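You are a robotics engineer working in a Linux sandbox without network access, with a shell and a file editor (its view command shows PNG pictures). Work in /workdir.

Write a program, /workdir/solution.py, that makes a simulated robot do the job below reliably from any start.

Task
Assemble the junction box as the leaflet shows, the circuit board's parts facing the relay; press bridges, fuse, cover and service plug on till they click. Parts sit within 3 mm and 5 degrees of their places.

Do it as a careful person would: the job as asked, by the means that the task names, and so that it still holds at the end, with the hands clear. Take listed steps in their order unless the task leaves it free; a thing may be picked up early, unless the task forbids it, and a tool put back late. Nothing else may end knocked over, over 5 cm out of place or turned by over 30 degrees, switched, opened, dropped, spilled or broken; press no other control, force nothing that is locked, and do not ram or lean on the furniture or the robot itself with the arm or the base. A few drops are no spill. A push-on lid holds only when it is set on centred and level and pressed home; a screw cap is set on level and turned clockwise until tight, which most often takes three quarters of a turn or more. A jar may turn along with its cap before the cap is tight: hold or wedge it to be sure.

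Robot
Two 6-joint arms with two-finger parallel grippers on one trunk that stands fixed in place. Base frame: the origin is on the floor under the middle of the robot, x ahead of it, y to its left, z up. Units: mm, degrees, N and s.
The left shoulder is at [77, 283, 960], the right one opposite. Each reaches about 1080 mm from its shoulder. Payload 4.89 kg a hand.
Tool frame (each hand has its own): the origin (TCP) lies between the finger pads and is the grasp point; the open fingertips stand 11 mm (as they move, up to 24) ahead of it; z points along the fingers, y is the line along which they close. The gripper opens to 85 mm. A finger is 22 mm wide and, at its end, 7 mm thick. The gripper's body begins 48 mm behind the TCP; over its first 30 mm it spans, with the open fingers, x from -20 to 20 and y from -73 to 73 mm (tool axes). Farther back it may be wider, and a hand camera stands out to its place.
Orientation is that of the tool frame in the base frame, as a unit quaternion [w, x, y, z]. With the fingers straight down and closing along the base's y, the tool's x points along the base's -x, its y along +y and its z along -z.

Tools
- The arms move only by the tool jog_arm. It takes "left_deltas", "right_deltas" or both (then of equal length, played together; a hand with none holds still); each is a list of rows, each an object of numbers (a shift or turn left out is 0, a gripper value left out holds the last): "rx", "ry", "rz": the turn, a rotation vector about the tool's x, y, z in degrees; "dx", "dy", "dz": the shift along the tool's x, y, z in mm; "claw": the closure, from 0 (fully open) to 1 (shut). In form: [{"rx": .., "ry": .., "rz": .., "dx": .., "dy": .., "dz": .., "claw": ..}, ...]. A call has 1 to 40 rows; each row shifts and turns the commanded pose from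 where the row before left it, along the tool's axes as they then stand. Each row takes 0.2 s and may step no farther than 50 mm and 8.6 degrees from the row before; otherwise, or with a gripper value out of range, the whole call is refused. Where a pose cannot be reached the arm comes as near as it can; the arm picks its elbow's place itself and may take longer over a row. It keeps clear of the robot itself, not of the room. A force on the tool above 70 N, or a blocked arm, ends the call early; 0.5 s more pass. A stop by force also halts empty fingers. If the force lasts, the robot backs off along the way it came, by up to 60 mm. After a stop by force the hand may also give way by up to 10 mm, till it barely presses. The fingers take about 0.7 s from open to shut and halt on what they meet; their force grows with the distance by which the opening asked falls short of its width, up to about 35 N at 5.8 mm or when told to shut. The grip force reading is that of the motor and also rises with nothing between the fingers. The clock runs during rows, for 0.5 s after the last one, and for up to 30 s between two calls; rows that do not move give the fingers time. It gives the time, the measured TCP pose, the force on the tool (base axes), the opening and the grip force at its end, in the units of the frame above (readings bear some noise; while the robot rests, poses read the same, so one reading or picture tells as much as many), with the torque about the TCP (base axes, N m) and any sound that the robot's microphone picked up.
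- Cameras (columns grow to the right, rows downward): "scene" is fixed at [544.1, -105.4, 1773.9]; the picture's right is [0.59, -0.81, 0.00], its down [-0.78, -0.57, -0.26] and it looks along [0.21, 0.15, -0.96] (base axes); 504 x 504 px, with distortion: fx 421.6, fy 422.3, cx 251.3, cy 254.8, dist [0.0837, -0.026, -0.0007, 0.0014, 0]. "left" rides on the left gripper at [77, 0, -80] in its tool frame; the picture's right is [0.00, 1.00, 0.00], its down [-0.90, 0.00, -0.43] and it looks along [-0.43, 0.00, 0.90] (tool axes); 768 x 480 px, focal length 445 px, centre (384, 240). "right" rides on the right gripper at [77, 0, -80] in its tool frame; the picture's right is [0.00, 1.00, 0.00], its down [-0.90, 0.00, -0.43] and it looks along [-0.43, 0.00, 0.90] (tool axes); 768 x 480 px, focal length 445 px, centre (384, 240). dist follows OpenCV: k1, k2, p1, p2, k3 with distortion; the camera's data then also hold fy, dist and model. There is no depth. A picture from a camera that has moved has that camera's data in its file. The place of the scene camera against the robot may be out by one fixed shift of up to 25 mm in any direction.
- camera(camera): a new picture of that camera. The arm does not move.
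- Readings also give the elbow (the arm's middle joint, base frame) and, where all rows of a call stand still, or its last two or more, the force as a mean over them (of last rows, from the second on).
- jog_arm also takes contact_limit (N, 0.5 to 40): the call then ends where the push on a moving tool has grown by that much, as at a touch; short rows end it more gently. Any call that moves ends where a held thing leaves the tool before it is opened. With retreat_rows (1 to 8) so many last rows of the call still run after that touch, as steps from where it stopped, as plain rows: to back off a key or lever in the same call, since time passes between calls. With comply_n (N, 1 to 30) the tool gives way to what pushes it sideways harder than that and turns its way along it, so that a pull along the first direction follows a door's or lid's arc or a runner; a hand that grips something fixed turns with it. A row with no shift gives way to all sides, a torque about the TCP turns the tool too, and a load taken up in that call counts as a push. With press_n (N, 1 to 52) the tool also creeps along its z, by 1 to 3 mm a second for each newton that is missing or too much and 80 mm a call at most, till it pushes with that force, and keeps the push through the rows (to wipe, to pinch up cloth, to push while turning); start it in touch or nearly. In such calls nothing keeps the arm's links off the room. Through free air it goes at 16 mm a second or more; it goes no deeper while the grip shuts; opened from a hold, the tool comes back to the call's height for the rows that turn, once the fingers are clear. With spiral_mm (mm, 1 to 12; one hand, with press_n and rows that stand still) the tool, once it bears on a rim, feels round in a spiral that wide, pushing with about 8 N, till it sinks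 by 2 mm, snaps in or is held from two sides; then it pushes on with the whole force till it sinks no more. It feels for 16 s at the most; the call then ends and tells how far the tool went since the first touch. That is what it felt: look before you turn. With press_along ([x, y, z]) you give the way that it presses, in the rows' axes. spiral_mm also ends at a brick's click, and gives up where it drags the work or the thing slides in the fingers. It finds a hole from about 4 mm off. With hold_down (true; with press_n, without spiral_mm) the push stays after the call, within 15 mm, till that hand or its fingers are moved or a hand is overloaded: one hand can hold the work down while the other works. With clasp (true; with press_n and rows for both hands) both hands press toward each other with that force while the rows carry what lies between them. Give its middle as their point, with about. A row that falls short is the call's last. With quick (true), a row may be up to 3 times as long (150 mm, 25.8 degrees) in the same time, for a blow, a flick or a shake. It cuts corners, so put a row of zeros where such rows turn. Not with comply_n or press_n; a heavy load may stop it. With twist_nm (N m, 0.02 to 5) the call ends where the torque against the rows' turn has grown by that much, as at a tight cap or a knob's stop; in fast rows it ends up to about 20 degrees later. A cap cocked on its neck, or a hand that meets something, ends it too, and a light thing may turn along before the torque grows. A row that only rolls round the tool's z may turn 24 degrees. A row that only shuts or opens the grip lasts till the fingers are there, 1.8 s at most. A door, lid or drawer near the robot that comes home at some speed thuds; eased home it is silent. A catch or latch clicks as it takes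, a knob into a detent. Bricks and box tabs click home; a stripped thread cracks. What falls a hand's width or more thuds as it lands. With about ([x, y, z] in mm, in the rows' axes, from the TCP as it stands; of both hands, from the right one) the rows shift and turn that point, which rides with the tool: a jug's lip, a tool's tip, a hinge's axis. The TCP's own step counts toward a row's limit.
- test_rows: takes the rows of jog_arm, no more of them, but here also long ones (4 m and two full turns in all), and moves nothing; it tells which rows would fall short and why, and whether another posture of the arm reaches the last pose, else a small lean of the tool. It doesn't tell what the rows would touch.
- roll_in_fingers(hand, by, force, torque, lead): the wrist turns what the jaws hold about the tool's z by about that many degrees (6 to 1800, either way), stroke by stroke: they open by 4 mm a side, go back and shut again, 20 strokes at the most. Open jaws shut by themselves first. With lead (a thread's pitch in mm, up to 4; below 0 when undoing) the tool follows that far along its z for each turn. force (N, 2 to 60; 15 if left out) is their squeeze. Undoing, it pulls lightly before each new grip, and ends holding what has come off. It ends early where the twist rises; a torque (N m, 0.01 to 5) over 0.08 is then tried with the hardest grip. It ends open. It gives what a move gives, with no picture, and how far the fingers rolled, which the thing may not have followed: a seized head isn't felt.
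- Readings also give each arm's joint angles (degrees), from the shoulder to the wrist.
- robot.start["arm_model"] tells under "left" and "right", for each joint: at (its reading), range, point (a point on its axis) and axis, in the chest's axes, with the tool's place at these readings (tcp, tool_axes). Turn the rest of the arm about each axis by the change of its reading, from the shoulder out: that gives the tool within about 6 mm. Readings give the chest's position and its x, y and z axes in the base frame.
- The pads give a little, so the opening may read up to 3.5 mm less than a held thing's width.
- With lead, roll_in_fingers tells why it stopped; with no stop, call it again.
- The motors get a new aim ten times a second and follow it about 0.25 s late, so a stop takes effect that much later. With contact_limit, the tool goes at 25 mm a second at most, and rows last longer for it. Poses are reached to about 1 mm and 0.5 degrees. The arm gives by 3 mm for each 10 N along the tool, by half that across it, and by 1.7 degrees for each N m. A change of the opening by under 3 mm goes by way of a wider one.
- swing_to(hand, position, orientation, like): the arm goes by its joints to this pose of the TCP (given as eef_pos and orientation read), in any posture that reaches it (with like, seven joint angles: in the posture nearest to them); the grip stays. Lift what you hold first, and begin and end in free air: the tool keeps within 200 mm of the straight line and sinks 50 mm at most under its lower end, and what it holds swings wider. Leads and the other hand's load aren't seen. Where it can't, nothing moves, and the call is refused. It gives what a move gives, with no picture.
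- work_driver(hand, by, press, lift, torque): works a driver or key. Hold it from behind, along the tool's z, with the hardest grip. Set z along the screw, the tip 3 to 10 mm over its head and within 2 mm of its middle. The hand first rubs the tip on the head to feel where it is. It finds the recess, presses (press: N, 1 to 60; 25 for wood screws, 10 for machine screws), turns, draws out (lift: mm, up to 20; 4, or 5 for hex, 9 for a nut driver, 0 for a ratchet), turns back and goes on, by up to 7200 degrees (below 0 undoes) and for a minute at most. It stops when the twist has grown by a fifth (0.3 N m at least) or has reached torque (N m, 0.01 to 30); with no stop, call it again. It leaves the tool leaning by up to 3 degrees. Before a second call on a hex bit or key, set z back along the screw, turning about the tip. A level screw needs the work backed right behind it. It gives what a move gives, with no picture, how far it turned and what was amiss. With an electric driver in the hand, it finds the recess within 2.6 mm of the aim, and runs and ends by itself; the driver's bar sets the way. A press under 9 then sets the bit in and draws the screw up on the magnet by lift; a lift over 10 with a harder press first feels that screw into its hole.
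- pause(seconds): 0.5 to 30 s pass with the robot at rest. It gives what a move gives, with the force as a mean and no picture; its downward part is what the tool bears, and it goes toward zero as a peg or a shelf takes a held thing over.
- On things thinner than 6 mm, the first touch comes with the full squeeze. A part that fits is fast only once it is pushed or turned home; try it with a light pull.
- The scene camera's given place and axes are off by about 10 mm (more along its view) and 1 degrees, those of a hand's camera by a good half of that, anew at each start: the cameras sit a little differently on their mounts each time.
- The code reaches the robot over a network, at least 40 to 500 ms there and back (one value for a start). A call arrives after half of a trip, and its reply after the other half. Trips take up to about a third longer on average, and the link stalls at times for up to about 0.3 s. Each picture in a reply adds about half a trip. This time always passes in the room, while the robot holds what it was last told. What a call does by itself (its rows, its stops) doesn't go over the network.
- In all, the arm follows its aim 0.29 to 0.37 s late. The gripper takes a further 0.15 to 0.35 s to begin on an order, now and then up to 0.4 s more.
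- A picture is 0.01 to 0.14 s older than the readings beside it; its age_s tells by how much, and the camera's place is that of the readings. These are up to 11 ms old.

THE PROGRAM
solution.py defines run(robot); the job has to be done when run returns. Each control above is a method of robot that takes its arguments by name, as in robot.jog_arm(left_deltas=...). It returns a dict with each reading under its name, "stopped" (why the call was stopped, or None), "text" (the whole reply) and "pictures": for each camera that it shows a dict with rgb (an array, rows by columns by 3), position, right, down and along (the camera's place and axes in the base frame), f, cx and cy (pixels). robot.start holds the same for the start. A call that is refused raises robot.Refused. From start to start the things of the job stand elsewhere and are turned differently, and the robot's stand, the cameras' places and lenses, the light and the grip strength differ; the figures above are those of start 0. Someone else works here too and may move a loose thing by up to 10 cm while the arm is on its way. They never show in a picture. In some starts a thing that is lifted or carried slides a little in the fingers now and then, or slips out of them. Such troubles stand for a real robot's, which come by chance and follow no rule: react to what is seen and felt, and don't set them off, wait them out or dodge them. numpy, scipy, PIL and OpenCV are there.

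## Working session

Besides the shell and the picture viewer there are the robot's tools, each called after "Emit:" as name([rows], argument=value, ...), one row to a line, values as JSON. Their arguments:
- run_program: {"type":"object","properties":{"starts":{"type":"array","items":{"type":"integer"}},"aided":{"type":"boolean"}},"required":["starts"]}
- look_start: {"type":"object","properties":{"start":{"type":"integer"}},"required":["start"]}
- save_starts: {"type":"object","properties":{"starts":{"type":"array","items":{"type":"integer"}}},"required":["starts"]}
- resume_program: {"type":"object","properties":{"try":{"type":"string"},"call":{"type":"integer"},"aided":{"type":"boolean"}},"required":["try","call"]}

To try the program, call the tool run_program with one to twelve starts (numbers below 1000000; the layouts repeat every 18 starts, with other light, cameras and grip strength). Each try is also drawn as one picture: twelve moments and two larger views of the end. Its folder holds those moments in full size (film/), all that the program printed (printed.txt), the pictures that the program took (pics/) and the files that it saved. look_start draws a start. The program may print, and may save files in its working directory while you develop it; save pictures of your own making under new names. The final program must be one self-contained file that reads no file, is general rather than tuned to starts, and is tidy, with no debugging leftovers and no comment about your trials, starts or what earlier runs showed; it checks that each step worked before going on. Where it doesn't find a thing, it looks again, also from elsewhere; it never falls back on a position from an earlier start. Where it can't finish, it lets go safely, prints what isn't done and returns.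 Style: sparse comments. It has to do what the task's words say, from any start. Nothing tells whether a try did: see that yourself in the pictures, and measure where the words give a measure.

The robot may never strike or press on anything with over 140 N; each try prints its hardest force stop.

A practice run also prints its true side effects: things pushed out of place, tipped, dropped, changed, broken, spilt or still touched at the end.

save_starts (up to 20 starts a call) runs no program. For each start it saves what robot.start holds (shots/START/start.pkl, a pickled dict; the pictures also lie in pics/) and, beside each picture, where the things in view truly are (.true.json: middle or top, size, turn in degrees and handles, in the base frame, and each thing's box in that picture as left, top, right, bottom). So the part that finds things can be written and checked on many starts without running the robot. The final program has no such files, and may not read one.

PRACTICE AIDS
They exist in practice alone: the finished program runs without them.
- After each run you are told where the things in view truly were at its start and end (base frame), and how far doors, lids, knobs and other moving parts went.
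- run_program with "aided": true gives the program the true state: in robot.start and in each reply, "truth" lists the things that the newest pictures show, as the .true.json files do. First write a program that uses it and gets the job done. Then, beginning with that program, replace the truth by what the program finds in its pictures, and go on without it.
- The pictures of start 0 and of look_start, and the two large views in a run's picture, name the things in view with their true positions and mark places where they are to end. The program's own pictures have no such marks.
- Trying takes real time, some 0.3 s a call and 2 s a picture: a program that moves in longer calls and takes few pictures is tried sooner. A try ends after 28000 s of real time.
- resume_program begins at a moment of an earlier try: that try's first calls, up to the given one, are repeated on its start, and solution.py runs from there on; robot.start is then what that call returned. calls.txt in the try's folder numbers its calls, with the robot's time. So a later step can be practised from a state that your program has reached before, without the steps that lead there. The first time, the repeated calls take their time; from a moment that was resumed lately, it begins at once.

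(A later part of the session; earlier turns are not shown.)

```bash
cd /workdir && ls && wc -l src/*.py dev/*.py && cat src/1_shapes.py
```

```text
dev
pics
runs
shots
solution.py
src
start0
tmp
   195 src/1_shapes.py
   572 src/2_vision.py
   218 src/3_arm.py
   287 src/4_plan.py
   514 src/5_job.py
    46 dev/ba.py
    11 dev/build.py
    23 dev/col.py
    12 dev/crops.py
    46 dev/devlib.py
    21 dev/e1.py
    27 dev/e2.py
    39 dev/e3.py
    29 dev/e4.py
    79 dev/explib.py
    66 dev/geo.py
    14 dev/geo2.py
  1832 dev/lib.py
    17 dev/mk_hold.py
    11 dev/mont.py
    26 dev/ortho.py
    36 dev/show.py
    10 dev/t_fit.py
    16 dev/t_hand.py
    16 dev/t_hand2.py
    22 dev/t_hold.py
    22 dev/t_hold2.py
    21 dev/t_letters.py
    29 dev/t_plan.py
    12 dev/t_pts.py
    51 dev/t_route.py
    38 dev/t_scene.py
  4358 total
"""Assembles the junction box: finds each part in the pictures, seats it and checks the seat."""
from collections import Counter
from dataclasses import dataclass
from functools import cache, cached_property
from itertools import product

import cv2
import numpy as np
from numpy.linalg import inv, norm
from scipy.optimize import least_squares
from scipy.sparse import coo_matrix
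from scipy.sparse.csgraph import dijkstra
from scipy.spatial.distance import cdist
from scipy.spatial.transform import Rotation


class Trouble(Exception):
    """A step did not work and has to be begun again."""


# ---------------------------------------------------------------- poses (4 x 4, mm and degrees)

UP = np.array([0.0, 0.0, 1.0])


def pose(x=0.0, y=0.0, z=0.0, yaw=0.0, pitch=0.0, roll=0.0):
    T = np.eye(4)
    T[:3, :3] = Rotation.from_euler("ZYX", [yaw, pitch, roll], degrees=True).as_matrix()
    T[:3, 3] = x, y, z
    return T


def screw(values):
    """The pose of a shift (first three values) and a rotation vector (last three)."""
    T = np.eye(4)
    T[:3, :3] = Rotation.from_rotvec(values[3:], degrees=True).as_matrix()
    T[:3, 3] = values[:3]
    return T


def turn_of(T):
    return Rotation.from_matrix(T[:3, :3]).as_rotvec(degrees=True)


def yaw_of(T):
    return np.degrees(np.arctan2(T[1, 0] - T[0, 1], T[0, 0] + T[1, 1]))


def shifted(T, x=0.0, y=0.0, z=0.0):
    T = T.copy()
    T[:3, 3] += x, y, z
    return T


def apply(T, points):
    return np.asarray(points, float) @ T[:3, :3].T + T[:3, 3]


def ride(poses, points):
    """The points, moved by each of many poses."""
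    return points @ poses[:, :3, :3].transpose(0, 2, 1) + poses[:, None, :3, 3]


def unit(vectors):
    return vectors / norm(vectors, axis=-1, keepdims=True)


def apart(A, B):
    return norm(A[:3, 3] - B[:3, 3]), norm(turn_of(inv(A) @ B))


def wrap(angle):
    return (angle + 180) % 360 - 180


# ---------------------------------------------------------------- shapes

CORNERS = np.array(list(product((0.0, 1.0), repeat=3)))
# The way in which red, green and blue change from the surroundings into a box.
TINTS = {"dark": (-.58, -.58, -.58), "light": (.58, .58, .58), "warm": (.7, 0, -.7),
         "blue": (-.85, -.35, .4), "green": (-.7, .3, -.4), "any": (0, 0, 0), None: (np.nan,) * 3}


def box(x, y, length, width, foot, top, tint=None, bevel=0.0):
    """A box of a shape; one with no tint only hides and blocks."""
    return [x - length / 2, y - width / 2, foot, x + length / 2, y + width / 2, top, bevel, *TINTS[tint]]


def corners(boxes):
    return boxes[:, None, :3] + CORNERS * (boxes[:, None, 3:6] - boxes[:, None, :3])


def distance(boxes, points):
    """From each point to the nearest box, below zero inside it."""
    out = np.maximum(boxes[:, :3] - points[:, None], points[:, None] - boxes[:, 3:6])
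    return (norm(np.maximum(out, 0), axis=2) + np.minimum(out.max(2), 0)).min(1)


def crossed(boxes, points, eye, skip=0.3):
    """Which boxes stand between each point and the eye."""
    way = eye - points
    way = (way / norm(way, axis=1, keepdims=True))[:, None] + 1e-9
    a = (boxes[:, :3] + 0.05 - points[:, None]) / way
    b = (boxes[:, 3:6] - 0.05 - points[:, None]) / way
    return np.maximum(a, b).min(2) > np.maximum(np.minimum(a, b).max(2), skip)


@dataclass(eq=False)
class Kind:
    name: str
    colour: str
    boxes: np.ndarray
    outline: int = 9        # so many of the first boxes show the colour
    symmetric: bool = True
    grips: tuple = ()       # (turn of the closing line from y, width, y, foot and top of the faces to hold)

    def __post_init__(self):
        self.boxes = np.array(self.boxes, float)
        self.points = corners(self.boxes).reshape(-1, 3)
        self.size = np.ptp(self.points, axis=0)
        self.middle = (self.points.min(0) + self.points.max(0)) / 2
        self.radius = norm(self.points - self.middle, axis=1).max()

    @cached_property
    def skin(self):
        """Points spread over the surface."""
        points = np.array([p for b in self.boxes for p in product(*(np.linspace(b[k], b[k + 3], int((b[k + 3] - b[k]) / 22 + 2))
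                                                                    for k in range(3)))])
        return points[distance(self.boxes, points) > -0.1]


SIDES = (1, -1)
CONTACTOR = Kind("contactor", "black", [box(0, 0, 44, 36, 0, 41.6, "dark", .6)]
                 + [box(12 * s, 0, 6, 6, 41.6, 53, "light", 2.9) for s in SIDES]
                 + [box(0, 18.05 * s, 36.2, .1, 18.9, 37.2, "light") for s in SIDES],
                 outline=1, grips=((0, 36, 0, 17, 41), (90, 44, 0, 17, 41)))
BRIDGE = Kind("bridge", "orange", [box(0, 0, 51, 15.8, 0, 11, "warm", .3), box(0, 0, 50.8, 15.8, 11, 19.4, "warm", 1.2)],
              grips=((0, 16, 0, 3, 19), (90, 51, 0, 3, 19)))
FUSE = Kind("fuse", "white", [box(0, 0, 39, 21.7, 0, 30, "any", .6), box(0, 0, 72, 4, 9.5, 21, "any"), box(0, 0, 35.6, 21, 29.9, 30, "light")],
            outline=1, grips=((0, 22, 0, 7, 30), (90, 72, 0, 6, 21)))
RESISTOR = Kind("resistor", "gold", [box(0, 0, 50, 17.8, 0, 25.2, "warm", .6), box(0, 0, 48.5, 15.4, 25.2, 28, "warm")],
                grips=((0, 18, 0, 15, 26), (90, 50, 0, 15, 26)))
RELAY = Kind("relay", "blue", [box(0, 0, 29.8, 23.9, 0, 34, "blue", .6)], grips=((0, 24, 0, 15, 34), (90, 30, 0, 15, 34)))
BOARD = Kind("circuit board", "green", [box(0, 0, 69.8, 1.6, 0, 54.9, "green"), box(-16, -3.85, 22, 6.1, 20.3, 31, "light", .4),
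                                        box(14, -1.6, 16, 1.6, 21, 36)],
             outline=1, symmetric=False, grips=((0, 1.6, 0, 38, 55),))
BARE_BOARD = Kind("bare board", "green", BOARD.boxes[:1])
PLUG = Kind("service plug", "orange", [box(0, 0, 31, 25.5, 0, 28.5, "warm", .3), box(0, 0, 47.8, 37.9, 28.5, 32.4, "warm", .6),
                                       box(0, 0, 39.8, 13.9, 32.4, 50.1, "warm", 1.5)],
            grips=((0, 14, 0, 34.5, 50), (90, 40, 0, 34.5, 50)))
COVER = Kind("cover", "yellow", [box(82, -12, 50, 30, 69, 69.1, "warm"), box(0, -12, 59.7, 11.7, 69, 86.9, "any", 1.5)]
             + [box(0, 76.3 * s, 246, 3.4, 66, 69, "dark") for s in SIDES]
             + [box(121.3 * s, 0, 3.4, 156, 66, 69, "dark") for s in SIDES] + [box(0, 0, 238, 148, 0, 66)],
             outline=1, symmetric=False, grips=((0, 12, -12, 71.5, 87),))
BASE = Kind("base", "grey", [box(0, 0, 250, 160, 0, 8), box(0, 0, 238, 148, 8, 19.9), box(0, 35, 72, 30, 20, 49.6, "dark", .5),
                             box(0, 35, 18.2, 12.4, 49.6, 69, "warm", 1.5)]
            + [box(-70 + 29.6 * s, -44, 11.5, 11.3, 20, 41.8, "warm") for s in SIDES]
            + [box(-70 + 38 * s, -44, 4, 11, 20, 41.8) for s in SIDES]
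            + [box(28 * s, 35, 6, 6, 49.6, 61, "light", 2.9) for s in SIDES], outline=3, symmetric=False)
HOLDER = Kind("board holder", "navy", [box(0, 0, 90, 35.8, 0, 16, "blue", .6), box(0, 0, 70, 3, 16, 59)])
EMPTY_HOLDER = Kind("empty holder", "navy", HOLDER.boxes[:1])
LEAFLET = Kind("leaflet", "white", [box(0, 15 + 15 * k, 420, 30, 0 if k == 0 else 30 * k - 30, 30 * k + 30) for k in range(9)]
               + [box(0, 96, 420, 193, 0, 5)], symmetric=False)
# Middles of the white lettering on the base: K1, K2, F1, K3, R1.
LETTERS = np.array([[-75.67, 62.9, 20], [74.75, 63, 20], [-70.63, -63.85, 20], [7.77, -63.95, 20], [74.24, -63.9, 20]])


@dataclass(eq=False)
class Thing:
    kind: Kind
    T: np.ndarray
    score: float = 0.0
    blur: float = 0.0       # how far off the pose may be
    views: tuple = ()       # pictures that show it as it lies now

    @property
    def middle(self):
        return apply(self.T, self.kind.middle)


@dataclass(eq=False)
class Seat:
    name: str
    kind: Kind
    T: np.ndarray           # on the base
    entry: float            # the height over the seat at which the part is first guided
    clicks: bool = False


SEATS = (Seat("contactor K1", CONTACTOR, pose(-75, 35, 8), 12), Seat("contactor K2", CONTACTOR, pose(75, 35, 8), 12),
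         Seat("bridge at K1", BRIDGE, pose(-45.5, 35, 49.6), 11.5, True), Seat("bridge at K2", BRIDGE, pose(45.5, 35, 49.6), 11.5, True),
         Seat("fuse", FUSE, pose(-70, -44, 20), 12.5, True),
         Seat("resistor", RESISTOR, pose(75, -44, 8), 12), Seat("relay", RELAY, pose(8, -44, 8), 12),
         Seat("circuit board", BOARD, pose(0, -5, 8), 12),
         Seat("cover", COVER, pose(0, 0, 8), 12, True), Seat("service plug", PLUG, pose(0, 35, 49.6), 27.5, True))
```

```bash
cd /workdir && cat src/2_vision.py
```

```text
# ---------------------------------------------------------------- pictures

class View:
    """A picture with its camera; mount corrects the camera's given pose."""

    def __init__(self, picture, mount=None):
        self.raw = picture["rgb"]
        u, _, v = np.linalg.svd(np.stack([picture["right"], picture["down"], picture["along"]], 1))
        self.given = np.eye(4)
        self.given[:3, :3], self.given[:3, 3] = u @ v, picture["position"]
        self.T = self.given if mount is None else self.given @ mount
        self.focal = picture["f"]
        self.centre = np.array([picture["cx"], picture["cy"]], float) - 0.5
        self.size = np.array(self.raw.shape[1::-1])
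        self.blockers = []

    @cached_property
    def rgb(self):
        return self.raw.astype(np.float32)

    @property
    def eye(self):
        return self.T[:3, 3]

    def project(self, points, T=None):
        seen = apply(inv(self.T if T is None else T), points)
        depth = np.maximum(seen[..., 2], 1.0)
        return np.clip(seen[..., :2] / depth[..., None], -5, 5) * self.focal + self.centre, depth

    def sample(self, image, pixels):
        return cv2.remap(image, pixels.astype(np.float32), None, cv2.INTER_LINEAR, borderMode=cv2.BORDER_CONSTANT)

    def drop(self, points, z):
        """Where points appear on the level z."""
        return self.eye[:2] + (points[..., :2] - self.eye[:2]) * ((self.eye[2] - z) / np.maximum(self.eye[2] - points[..., 2:], 5))

    def sees(self, points, border=4, others=()):
        pixels, _ = self.project(points)
        seen = ((pixels > border) & (pixels < self.size - 1 - border)).all(1)
        for boxes, T in [*self.blockers, *others]:
            back = inv(T)
            seen &= ~crossed(boxes, apply(back, points), apply(back, self.eye)).any(1)
        return seen

    @cached_property
    def open(self):
        return 1 - self.fill(hull for boxes, T in self.blockers for hull in apply(T, corners(boxes))).astype(np.float32)

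    @cached_property
    def tones(self):
        """Redness, blueness and lightness, against those of the bench."""
        logs = np.log(cv2.GaussianBlur(self.rgb, (0, 0), 0.7) + 4)
        tones = np.dstack([logs[..., 0] - logs[..., 1], logs[..., 2] - logs[..., 1], logs.mean(2)])
        small = cv2.resize(tones, None, fx=0.25, fy=0.25, interpolation=cv2.INTER_AREA)
        cool = small[..., 1] - small[..., 0]
        lit = (self.open[2::4, 2::4] > 0) & (small[..., 2] > 3.9)
        levels = np.arange(-0.2, 0.7, 0.01)
        shares = np.array([np.mean(np.exp(-0.5 * ((cool[lit] - level) / 0.025) ** 2)) for level in levels])
        peaks = [k for k in range(1, len(levels) - 1) if shares[k - 1] <= shares[k] > max(shares[k + 1], 0.06)]
        bench = lit & (abs(cool - levels[peaks[-1] if peaks else shares.argmax()]) < 0.07)
        usual = np.median(small[bench], 0)
        weight = (bench & (abs(small[..., 2] - usual[2]) < 0.4)).astype(np.float32)[..., None]
        local = (cv2.GaussianBlur(small * weight, (0, 0), 14) + 0.02 * usual) / (cv2.GaussianBlur(weight, (0, 0), 14)[..., None] + 0.02)
        return tones - cv2.resize(local, tuple(self.size))

    def mask(self, colour):
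        red, blue, light = np.moveaxis(self.tones, 2, 0)
        cool = blue - red
        plain = (cool < -0.09) & (cool > -0.5)
        return {"bench": lambda: (abs(cool) < 0.09) & (abs(light) < 0.45),
                "grey": lambda: (plain & (light < -0.05)) | (light < -0.7) | (red > 0.4),
                "black": lambda: plain | ((light < -0.8) & (abs(cool + 0.1) < 0.3)),
                "white": lambda: (cool < -0.14) & (cool > -0.5) & (light > -0.35),
                "dark": lambda: (light < -0.85) & (abs(cool + 0.1) < 0.3),
                "bright": lambda: (cool < -0.14) & (cool > -0.5) & (light > -0.05),
                "orange": lambda: (red > 0.42 - 0.25 * np.clip(light * 3, 0, 1)) & (blue < -0.3) & (red > -0.42 * blue),
                "gold": lambda: (red > 0.1) & (red < 0.5) & (blue < -0.45) & (red < -0.6 * blue),
                "yellow": lambda: (red > 0.05) & (red < 0.36) & (blue < -0.4) & (light > -0.3),
                "blue": lambda: (cool > 0.08) & (blue > 0.085),
                "green": lambda: (red < -0.15) & (blue < -0.08),
                "navy": lambda: ((cool > 0.12) & (blue > 0.085)) | ((red < -0.15) & (blue < -0.08)) | (light < -0.9),
                }[colour]().astype(np.float32)

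    def fill(self, hulls):
        mask = np.zeros(self.rgb.shape[:2], np.uint8)
        for hull in hulls:
            cv2.fillConvexPoly(mask, cv2.convexHull(np.round(self.project(hull)[0]).astype(np.int32)), 1)
        return mask

    def covered(self, thing):
        """The pixels that a thing covers."""
        return self.fill(apply(thing.T, corners(thing.kind.boxes[:thing.kind.outline]))) * self.open > 0


class Chart:
    """A view laid out on a level, with rows along y and columns along x."""

    def __init__(self, view, z, low, high, cell):
        self.view, self.z, self.low, self.cell = view, z, np.array(low, float), cell
        x, y = np.meshgrid(np.arange(low[0], high[0], cell), np.arange(low[1], high[1], cell))
        self.pixels = view.project(np.dstack([x, y, np.full_like(x, z)]))[0]
        self.open = view.sample(view.open, self.pixels)

    def lay(self, image):
        return self.view.sample(image, self.pixels)

    def paint(self, canvas, hulls, value, origin=None, grow=0.0):
        for hull in hulls:
            cells = (self.view.drop(hull, self.z) - (self.low if origin is None else origin)) / self.cell
            polygon = cv2.convexHull(np.round(np.clip(cells, -3000, 3000) * 16).astype(np.int32))
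            cv2.fillConvexPoly(canvas, polygon, value, shift=4)
            if grow:
                cv2.polylines(canvas, [polygon], True, value, max(1, int(2 * grow / self.cell)), shift=4)
        return canvas

    def match(self, mask, hulls_at, at, yaws, reach, rim):
        """The best (score, xy, yaw) of a silhouette near a place: filled inside, empty around."""
        best = (-1.0, at, 0.0)
        span = max(norm(self.view.drop(np.vstack(hulls_at(at, yaw)), self.z) - at, axis=1).max() for yaw in yaws[::3])
        half, slack = int((min(span, 700) + rim) / self.cell) + 2, int(reach / self.cell) + 1
        col, row = np.round((at - self.low) / self.cell).astype(int)
        at = self.low + self.cell * np.array([col, row])
        side = (2 * (half + slack) + 1,) * 2
        move = np.float32([[1, 0, half + slack - col], [0, 1, half + slack - row]])
        inside, known = (cv2.warpAffine(a, move, side, flags=cv2.INTER_NEAREST) for a in (mask * self.open, self.open))
        inside += 0.4 * (1 - known)
        disc = cv2.getStructuringElement(cv2.MORPH_ELLIPSE, (2 * max(1, round(rim / self.cell)) + 1,) * 2)
        for yaw in yaws:
            shape = self.paint(np.zeros((2 * half + 1,) * 2, np.float32), hulls_at(at, yaw), 1.0, at - half * self.cell)
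            ring = cv2.dilate(shape, disc) - shape
            scores = cv2.matchTemplate(inside, shape / shape.sum() - ring / max(ring.sum(), 1), cv2.TM_CCORR)
            _, score, _, cell = cv2.minMaxLoc(scores)
            if score > best[0]:
                best = (score, at + (np.array(cell) - slack) * self.cell, yaw)
        return best

    def blobs(self, mask, least, most):
        count, _, stats, middles = cv2.connectedComponentsWithStats((mask * self.open > 0.5).astype(np.uint8))
        areas = stats[:, cv2.CC_STAT_AREA] * self.cell ** 2
        return [(self.low + middles[k] * self.cell, stats[k, 2:4].max() * self.cell)
                for k in range(1, count) if least < areas[k] < most]


def spot(view, kind, floor, low, high, hidden=(), rest=np.eye(4)):
    """Things of a kind that stand on the level floor between two corners, best first."""
    shape = apply(rest, corners(kind.boxes[:kind.outline]))
    extent = np.ptp(shape.reshape(-1, 3), axis=0)
    middle = (shape.min((0, 1)) + shape.max((0, 1))) / 2
    large = extent.max() > 150
    cell = 3.0 if large else float(np.clip((view.eye[2] - floor) / view.focal * 1.2, 0.8, 1.6))
    chart = Chart(view, floor + (15 if large else middle[2]), low, high, cell)
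    mask = chart.lay(view.mask(kind.colour))
    chart.paint(mask, hidden, 0.0, grow=4)

    def placed(xy, yaw):
        return pose(*xy, floor, yaw) @ pose(-middle[0], -middle[1]) @ rest

    def hulls_at(xy, yaw):
        return apply(pose(*xy, floor, yaw), shape - [middle[0], middle[1], 0])

    area = extent[0] * max(extent[1], 6)
    whole = rest[2, 2] < 0.9
    found = []
    opened = cv2.morphologyEx(mask, cv2.MORPH_OPEN, np.ones((5, 5) if large else (2, 2), np.uint8))
    for at, span in chart.blobs(opened, 0.25 * area, 9 * area + 4000):
        rim = 12 if large else 5
        reach = max(12.0, (span - extent[:2].min()) / 2)
        for _ in range(1 if large or span < extent.max() * 1.7 else 2):
            _, xy, yaw = chart.match(mask, hulls_at, at, np.arange(0, 360 if whole else 180, 10), reach, rim)
            score, xy, yaw = chart.match(mask, hulls_at, xy, yaw + np.arange(-8, 9, 2), 3 * cell, rim)
            if score > 0.3:
                found.append(Thing(kind, placed(xy, yaw), score))
                chart.paint(mask, hulls_at(xy, yaw), 0.0)
    return sorted(found, key=lambda thing: -thing.score)


def spot_leaflet(view, floor, low, high):
    """The white sheet that leans back from the bench, with bench along its foot and lower sides."""
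    chart = Chart(view, floor, low - 300, high + 300, 4.0)
    white, bench = (chart.lay(cv2.GaussianBlur(view.mask(colour), (0, 0), 1.5)) for colour in ("white", "bench"))
    foot, side, slope = np.linspace(-195, 195, 12), np.linspace(15, 130, 5), np.array([0, 0.45, 0.89])
    sheet = np.array([[x, 0, 0] + up * slope for x in foot for up in (8, 60)] + [[s * 202, 0, 0] + up * slope for s in SIDES for up in side])
    around = np.array([[x, -12, 0] for x in foot] + [[s * 226, 0, 0] + up * slope for s in SIDES for up in side])
    best = (0.0, None)
    for step, yaws in ((12, np.arange(-130, -49, 4)), (3, np.arange(-4, 5))):
        if best[1] is not None:
            low, high, yaws = best[1][:2, 3] - 15, best[1][:2, 3] + 15, yaws + yaw_of(best[1])
        x, y = (a.ravel() for a in np.meshgrid(np.arange(low[0], high[0], step), np.arange(low[1], high[1], step)))
        for yaw in yaws:
            def seen(image, points):
                points = np.c_[x, y, 0 * x][:, None] + apply(pose(z=floor, yaw=yaw), points)
                return view.sample(image, (view.drop(points, floor) - chart.low) / chart.cell).mean(1)
            scores = seen(white, sheet) * (seen(bench, around) + 1 - seen(white, around)) / 2
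            if scores.max() > best[0]:
                best = (scores.max(), pose(x[scores.argmax()], y[scores.argmax()], floor, yaw))
    return [Thing(LEAFLET, best[1], best[0], 8.0)] if best[0] > 0.5 else []


def spot_cover(view, floor, low, high, hidden=()):
    """A yellow label with the cover's dark rim round it."""
    chart = Chart(view, floor + 69, low, high, 1.5)
    mask = chart.paint(chart.lay(view.mask("yellow")), hidden, 0.0)
    grey = chart.lay(view.rgb.mean(2))
    dark = np.clip(cv2.morphologyEx(grey, cv2.MORPH_BLACKHAT, np.ones((7, 7), np.uint8)) / (grey + 20) * 4, 0, 1)
    dark = cv2.GaussianBlur(cv2.dilate(np.where(chart.open > 0.9, dark, np.float32(0.3)), np.ones((3, 3), np.uint8)), (0, 0), 1)
    rim = np.array([[x, 76 * s] for x in np.linspace(-115, 115, 24) for s in SIDES]
                   + [[121 * s, y] for y in np.linspace(-70, 70, 15) for s in SIDES]) - [82, -12]
    label = np.array(list(product((-23, -12, 0, 12, 23), (-13, 13))))
    found = []
    for at, span in chart.blobs(cv2.morphologyEx(mask, cv2.MORPH_CLOSE, np.ones((7, 7), np.uint8)), 500, 2400):
        starts = at + np.array(list(product(np.arange(-9, 10, 1.5), repeat=2)))
        best = (0.0, None)
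        for yaw, scale in product(np.arange(0, 360, 1.5), (0.97, 1.0, 1.03)):
            turn = pose(yaw=yaw)[:2, :2].T * scale
            dim, lit = (view.sample(image, (starts[:, None] + points @ turn - chart.low) / chart.cell).mean(1)
                        for image, points in ((dark, rim), (mask, label)))
            scores = dim * (0.4 + 0.6 * lit)
            if scores.max() > best[0]:
                best = (scores.max(), pose(*starts[scores.argmax()], floor, yaw) @ pose(-82, 12))
        if best[0] > 0.33:
            found.append(Thing(COVER, best[1], best[0]))
    return sorted(found, key=lambda thing: -thing.score)[:1]


def spot_base(view, floor, low, high, hidden=()):
    """The grey plate, turned so that the tower and the copper lie where they belong."""
    tower = [[x, y, 50] for x in (-20, -15, 15, 20) for y in (28, 42)]
    copper = [[0, 35, 65], [-100, -44, 35], [-40, -44, 35]]
    warm = cv2.dilate((view.tones[..., 0] > 0.35).astype(np.float32), np.ones((21, 21), np.uint8))

    def likeness(T):
        return sum(view.sample(image, view.project(apply(T, points))[0][None]).mean()
                   for image, points in ((-view.tones[..., 2], tower), (2 * warm, copper)))

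    return [Thing(BASE, max((base.T, base.T @ pose(yaw=180)), key=likeness), base.score)
            for base in spot(view, BASE, floor, low, high, hidden)[:1] if base.score > 0.5]


def spot_parts(view, kinds, floor, low, high, hidden=(), others=()):
    """Small things on the bench; where two kinds claim a place, the likelier one has it."""
    found = []
    for kind in kinds:
        for thing in spot(view, kind, floor, low, high, hidden):
            if view.sees(apply(thing.T, kind.points)).mean() > 0.85 and on_bench(view, thing):
                thing.T, share = fit([view], kind, thing.T, thing.T, [3, 3, 0, 0, 0, 4], others)
                thing.score = (thing.score + share) / 2
                if thing.score > 0.45 and shaded_like(view, thing):
                    found.append(thing)
    kept, taken = [], np.zeros(view.open.shape, bool)
    for thing in sorted(found, key=lambda thing: -thing.score):
        covered = view.covered(thing)
        if taken[covered].mean() < 0.25:
            kept.append(thing)
            taken |= covered
    return kept


def shaded_like(view, thing):
    """Tells apart the kinds that share a hue."""
    red, blue, light = view.tones[view.covered(thing)].T
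    if thing.kind is CONTACTOR:
        return np.mean(light < -0.6) > 0.12
    if thing.kind is FUSE:
        return np.mean(light < -0.6) < 0.08 and np.mean(light > 0.1) > 0.25
    green = np.mean((red < -0.15) & (blue < -0.08))
    if thing.kind is RELAY:
        return green < 0.03 and np.mean(light > -0.55) > 0.25
    return thing.kind is not HOLDER or green > 0.02


def hulls(thing, grow=0.0):
    boxes = thing.kind.boxes + np.r_[-grow, -grow, 0, grow, grow, grow, np.zeros(4)]
    return list(apply(thing.T, corners(boxes)))


def on_bench(view, thing):
    """Whether bench shows round a thing."""
    angles = np.linspace(0, 2 * np.pi, 24, endpoint=False)
< truncated lines 281-303 >
...      normal *= np.sign(normal @ (pixels[i] - pixels.mean(0)))
                share = (2 + (np.arange(count)[:, None] + 0.5) * (length - 4) / count) / length
                found.append(np.c_[core[i] + share * (core[j] - core[i]), np.tile([*normal, k], (count, 1))])
    found = np.vstack(found + [np.zeros((0, 6))])
    points, normals, owner = found[:, :3], found[:, 3:5], found[:, 5].astype(int)
    eye = apply(inv(T), view.eye)
    hit = crossed(boxes, points, eye, 0.3 + 2 * boxes[owner, 6:7])
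    hit[np.arange(len(owner)), owner] = False
    seen = ~hit.any(1) & view.sees(apply(T, points), 6, others)

    # An outline against another box of the same tint does not show.
    pixels, depth = view.project(apply(T, points))
    beside = pixels + normals * (2 + boxes[owner, 6] * view.focal / depth)[:, None]
    rays = apply(inv(T) @ view.T, np.c_[(beside - view.centre) / view.focal, np.ones(len(owner))] * 2000)
    same = (boxes[owner, None, 7:] == boxes[None, :, 7:]).all(2)
    seen &= ~(crossed(boxes, rays, eye) & same).any(1)
    return points[seen], normals[seen], boxes[owner[seen]]


def edge_strengths(view, pixels, normals, tints, reach):
    """Steps along each normal, and how strongly the colour changes there as the box's tint asks."""
    steps = np.arange(-reach - 3, reach + 3.01, 0.5)
    lines = pixels[:, None] + steps[:, None] * normals[:, None]
    side = normals[:, None, ::-1] * [-1.5, 1.5]
    profile = sum(view.sample(view.rgb, lines + k * side) for k in (-1, 0, 1)) / 3
    change = profile[:, 4:-6] - profile[:, 6:-4]
    strength = np.where(tints.any(1)[:, None], (change * tints[:, None]).sum(2), norm(change, axis=2))

    # At the edge of a coloured box the hue changes too, which it does not between its faces.
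    hues = tints - tints.mean(1, keepdims=True)
    hue = (np.log(profile + 6) * hues[:, None]).sum(2)
    turn = np.clip((hue[:, :-10] - hue[:, 10:]) / 0.2, 0.15, 1)
    return steps[5:-5], np.maximum(strength, 0) * np.where(norm(hues, axis=1, keepdims=True) > 0.1, turn, 1)


def nearest_edges(steps, strength):
    before, here, after = strength[:, :-2], strength[:, 1:-1], strength[:, 2:]
    merit = here * ((here >= before) & (here > after)) * np.exp(-0.5 * (steps[1:-1] / steps[-2]) ** 2)
    best = np.arange(len(strength)), merit.argmax(1)
    bend = np.minimum(before[best] - 2 * here[best] + after[best], -1e-6)
    return steps[1:-1][best[1]] + np.clip(0.25 * (before[best] - after[best]) / bend, -0.3, 0.3), merit[best]


def fit(views, kind, T, frame, freedom, others=(), search=2.0):
    """Moves a pose about frame's axes (freedom: likely shifts and turns) till its outlines lie on edges.

    It first searches that many times as far as is likely. Gives the pose and the share of the outline found."""
    freedom = np.array(freedom, float)
    basis = np.eye(6)[freedom > 0] * freedom[freedom > 0, None]
    inner = inv(frame) @ T
    x = np.zeros(len(basis))

    def placed(x):
        return frame @ screw(x @ basis) @ inner

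    def across(view, points, normals, owners, T):
        pixels, depth = view.project(apply(T, points))
        return pixels + normals * (owners[:, 6] * view.focal / depth)[:, None]

    def edges(span, reach):
        T, nudged = placed(x), [placed(x + 0.01 * step) for step in np.eye(len(x))]
        found = []
        for view in views:
            outline = outline_points(view, kind.boxes, T, others)
            if len(outline[1]):
                pixels = across(view, *outline, T)
                slopes = np.stack([((across(view, *outline, N) - pixels) * outline[1]).sum(1) / 0.01 for N in nudged], 1)
                found.append((view, pixels, outline[1], outline[2][:, 7:], slopes))
        if sum(len(sight[1]) for sight in found) < 12:
            return None
        slopes = np.vstack([sight[4] for sight in found])
        reach = min(reach + int(span * abs(slopes).sum(1).max()), 60)
        profiles = [edge_strengths(*sight[:4], reach) for sight in found]
        return slopes, profiles[0][0], np.vstack([profile[1] for profile in profiles])

    for span in (search, search / 4) if search else ():
        if not (seen := edges(span, 2)):
            return T, 0.0
        slopes, steps, strength = seen
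        tries = np.array(list(product(np.linspace(-span, span, int(6000 ** (1 / len(x))) // 2 * 2 + 1), repeat=len(x))))
        coarse = np.median(abs(slopes).sum(1)) * (tries[1, -1] - tries[0, -1])
        evidence = cv2.dilate(np.clip((strength - 2) / 8, 0, 1).astype(np.float32), np.ones((1, 2 * int(coarse / 2 + 1) + 1), np.uint8))
        evidence = cv2.GaussianBlur(evidence, (9, 1), 1.5)
        columns = np.clip(np.round(2 * (tries @ slopes.T - steps[0])).astype(int), 0, len(steps) - 1)
        scores = evidence[np.arange(len(slopes)), columns].mean(1) - 0.004 * ((x + tries) ** 2).sum(1)
        x = x + tries[scores.argmax()]

    share = 0.0
    for reach in (3, 2, 2):
        if not (seen := edges(0, reach)):
            return T, 0.0
        slopes, (offsets, merit) = seen[0], nearest_edges(*seen[1:])
        sharp = np.clip((merit - 2) / 8, 0, 1)
        step = np.zeros(len(x))
        for scale in (reach, reach / 2, reach / 3, reach / 4, reach / 4):
            weights = sharp / (1 + ((offsets - slopes @ step) / scale) ** 2)
            step = np.linalg.solve((slopes.T * weights) @ slopes + 2 * np.eye(len(x)), (slopes.T * weights) @ offsets - 2 * x)
        x = x + step
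        share = float(np.mean((abs(offsets - slopes @ step) < 1.1) & (sharp > 0.3)))
    return placed(x), share


def level_evidence(view, kind, T, others=()):
    """The share of a shape's outline that lies on edges, counting most the edges that tell its height."""
    points, normals, owners = outline_points(view, kind.boxes, T, others)
    if len(points) < 8:
        return 0.0
    pixels, depth = view.project(apply(T, points))
    telling = abs(((view.project(apply(shifted(T, z=1), points))[0] - pixels) * normals).sum(1)) ** 2 + 0.002
    pixels += normals * (owners[:, 6] * view.focal / depth)[:, None]
    offsets, merit = nearest_edges(*edge_strengths(view, pixels, normals, owners[:, 7:], 3))
    return np.average(np.clip((merit - 2) / 10, 0, 1) * np.exp(-0.5 * (offsets / 1.5) ** 2), weights=telling)


def letters_due(view, T, others=()):
    """Which letters of a base at T should show."""
    frames = LETTERS[:, None] + [[x, y, 0.3] for x in (-7.5, 0, 7.5) for y in (-5, 5)]
    seen = view.sees(apply(T, frames.reshape(-1, 3)), 3, [(BASE.boxes[2:], T), *others])
    return np.flatnonzero(seen.reshape(len(LETTERS), -1).all(1))


def read_letters(view, T, others=(), slack=5.0):
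    """The pixel middles of the base's lettering near where the pose T puts it."""
    found = {}
    grey = view.rgb.mean(2)
    x, y = np.meshgrid(np.arange(-7 - slack, 7 + slack, 0.25), np.arange(-5 - slack, 5 + slack, 0.25))
    for k in letters_due(view, T, others):
        middle = LETTERS[k]
        pixels, _ = view.project(apply(T, middle + np.dstack([x, y, 0 * x])))
        patch = view.sample(grey, pixels)
        lift = cv2.morphologyEx(patch, cv2.MORPH_TOPHAT, np.ones((17, 17), np.uint8))
        lift[view.sample(view.tones[..., 0], pixels) > 0.4] = 0
        ground = np.median(patch)
        if lift.max() < max(25, 0.25 * ground):
            continue
        ink = ((lift > 0.5 * lift.max()) & (patch > ground + 0.35 * lift.max())).astype(np.uint8)
        count, labels, stats, _ = cv2.connectedComponentsWithStats(cv2.dilate(ink, np.ones((5, 11), np.uint8)))
        for label in range(1, count):
            width, height = (stats[label, 2] - 10) / 4, (stats[label, 3] - 4) / 4
            if 8.5 < width < 13.5 and 5 < height < 8.8:
                weight = np.maximum(patch - np.median(patch[(labels == label) & (ink == 0)]) - 0.25 * lift.max(), 0) * (labels == label)
                spot = middle + [(weight * x).sum() / weight.sum(), (weight * y).sum() / weight.sum(), 0]
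                found[k] = view.project(apply(T, spot))[0]
    return found


def base_by_letters(view, T, others, slack, spread, least):
    """The base's pose, if at least so many letters are read and agree; spread is its likely error in mm."""
    letters = read_letters(view, T, others, slack)

    def misses(x):
        pixels, depth = view.project(apply(T @ pose(x[0], x[1], 0, x[2]), LETTERS[list(letters)]))
        return (pixels - list(letters.values())) * depth[:, None] / view.focal

    while len(letters) >= least:
        x = least_squares(lambda x: np.r_[misses(x).ravel() / 0.3, x / [1, 1, 0.4] / spread], np.zeros(3)).x
        worst = norm(misses(x), axis=1)
        if worst.max() < 1.2:
            return T @ pose(x[0], x[1], 0, x[2])
        del letters[list(letters)[worst.argmax()]]
    return None


def board_way_round(views, T, others):
    """Of the four ways in which the board can fill its outline, the one that its white connector shows, if any."""
    connector = np.array(list(product((-23, -16, -9), (-6.9,), (23, 26, 29))) + list(product((-23, -16, -9), (-5.5, -3.5), (20.3, 31))))
    half = BOARD.size[2] / 2
    found = []
    for yaw, pitch in product((0, 180), repeat=2):
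        turned = T @ pose(z=half, yaw=yaw, pitch=pitch) @ pose(z=-half)
        points = apply(turned, connector)
        white = max(np.mean(view.sample(view.mask("white"), view.project(points)[0][None])[0]
                            * view.sees(points, others=[(BOARD.boxes[:1], turned), *others])) for view in views)
        found.append((white, turned))
    found.sort(key=lambda option: -option[0])
    log("   way round", [round(float(option[0]), 2) for option in found])  #D
    return found[0][1] if found[0][0] > found[1][0] + 0.12 else None


# ---------------------------------------------------------------- parts that lie anyhow

def strays(view, kind, known):
    """A picture that is 1 where a kind's colour shows unaccounted for, below 0 where it lacks, else 0."""
    mask = view.mask({"black": "dark", "white": "bright"}.get(kind.colour, kind.colour))
    signs = 1.6 * mask - 0.6
    for hull in (hull for thing in known for hull in hulls(thing, 1.5)):
        covered = view.fill([hull]) > 0
        if covered.any() and mask[covered].mean() > 0.4:
            signs[covered & (mask > 0)] = 0
    return signs * view.open


def stray_place(views, kind, floor, low, high, known):
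    """The point between two corners where the pictures best agree on a stray patch of a kind's colour, if any."""
    size = np.sort(np.ptp(corners(kind.boxes[:kind.outline]).reshape(-1, 3), axis=0))[1]
    cell = max(4, np.max(high - low) / 200)
    grid = np.stack(np.meshgrid(*(np.arange(a, b, cell) for a, b in zip([*low, floor + 4], [*high, floor + 150]))), -1)
    votes = 0
    for view in views:
        blurred = cv2.GaussianBlur(strays(view, kind, known), (0, 0), size / 4 * view.focal / (view.eye[2] - floor))
        votes += view.sample(blurred, view.project(grid)[0].reshape(len(grid), -1, 2))
    log("   votes", votes.max(), grid.reshape(-1, 3)[votes.argmax()])  #D
    return grid.reshape(-1, 3)[votes.argmax()] if votes.max() > 0.5 else None


class Silhouette:
    """Rates poses of a kind near a point by how much of its stray colour they cover, and how little else."""

    def __init__(self, views, kind, centre, known):
        self.points = corners(kind.boxes[:kind.outline]).reshape(-1, 3)
        self.middle = (self.points.min(0) + self.points.max(0)) / 2
        self.windows = []
        for view in views:
            pixel, depth = view.project(centre)
            half = int((norm(self.points - self.middle, axis=1).max() + 22) * view.focal / max(depth, 80))
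            corner = np.round(pixel) - half
            self.windows.append((view, corner, cv2.warpAffine(strays(view, kind, known), np.c_[np.eye(2), -corner], (2 * half,) * 2)))
        self.worth = sum(np.maximum(window, 0).sum() for _, _, window in self.windows) + 1

    def rate(self, poses):
        points = ride(poses, self.points).reshape(len(poses), -1, 8, 3)
        scores = np.zeros(len(poses))
        for view, corner, window in self.windows:
            for k, parts in enumerate(np.round((view.project(points)[0] - corner) * 4).astype(np.int32)):
                canvas = np.zeros(window.shape, np.uint8)
                for part in parts:
                    cv2.fillConvexPoly(canvas, cv2.convexHull(part), 1, shift=2)
                scores[k] += cv2.mean(window, canvas)[0] * cv2.countNonZero(canvas)
        return scores / self.worth

    def varied(self, T, turns, shifts=0.0):
        poses = np.tile(T, (len(turns), 1, 1))
        poses[:, :3, :3] = T[:3, :3] @ turns.as_matrix()
        poses[:, :3, 3] = apply(T, self.middle) + shifts - poses[:, :3, :3] @ self.middle
        return poses

    def best_poses(self, centre):
        """A random search; each pose that it ends at comes with all the quarter turns that a box has."""
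        chance = np.random.default_rng(0)
        starts = self.varied(pose(*centre - self.middle), Rotation.from_quat(chance.normal(size=(1200, 4))))
        found = []
        for T in starts[np.argsort(-self.rate(starts))[:8]]:
            for spread in np.geomspace(5, 0.5, 10):
                steps = spread * chance.normal(size=(50, 6)) * (chance.random((50, 6)) < np.linspace(0, 1, 50)[:, None])
                poses = self.varied(T, Rotation.from_rotvec(2.5 * steps[:, 3:], degrees=True), steps[:, :3])
                T = poses[self.rate(poses).argmax()]
            found.extend(self.varied(T, Rotation.create_group("O")))
        scores = self.rate(np.array(found))
        return [found[k] for k in np.argsort(-scores) if scores[k] > 0.75 * scores.max()]


def spot_anyhow(views, kind, floor, centre, known, guesses=()):
    """The likeliest pose of a part near a point, by its colour, its edges and by what can bear it."""
    silhouette = Silhouette(views, kind, centre, known)
    others = [(thing.kind.boxes, thing.T) for thing in known if thing.kind is not COVER]
    poses = []
    for T in silhouette.best_poses(centre):
        twins = [T, T @ pose(yaw=180)] if kind.symmetric else [T]
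        if len(poses) < 12 and all(apart(twin, other)[1] > 20 for twin in twins for other in poses):
            poses.append(T)
    found = []
    for T in [*guesses, *poses]:
        for freedom in (2.0, 1.0):
            T, share = fit(views, kind, T, T @ pose(*silhouette.middle), [freedom] * 3 + [freedom * 100 / (kind.radius + 10)] * 3, others)
        skin = apply(T, kind.skin)
        gap = min([skin[:, 2].min() - floor] + [distance(boxes, apply(inv(other), skin)).min() for boxes, other in others])
        cover = silhouette.rate(T[None])[0]
        found.append(Thing(kind, T, (share + cover) / 2 - 0.02 * np.clip(abs(gap) - 1, 0, 5) + 0.06 * T[2, 2]))
        log("      maybe", found[-1].middle.round(1), brief(T)[3:], "share", share, "cover", cover, "gap", gap, "score", found[-1].score)  #D
    return max(found, key=lambda thing: thing.score, default=None)
```

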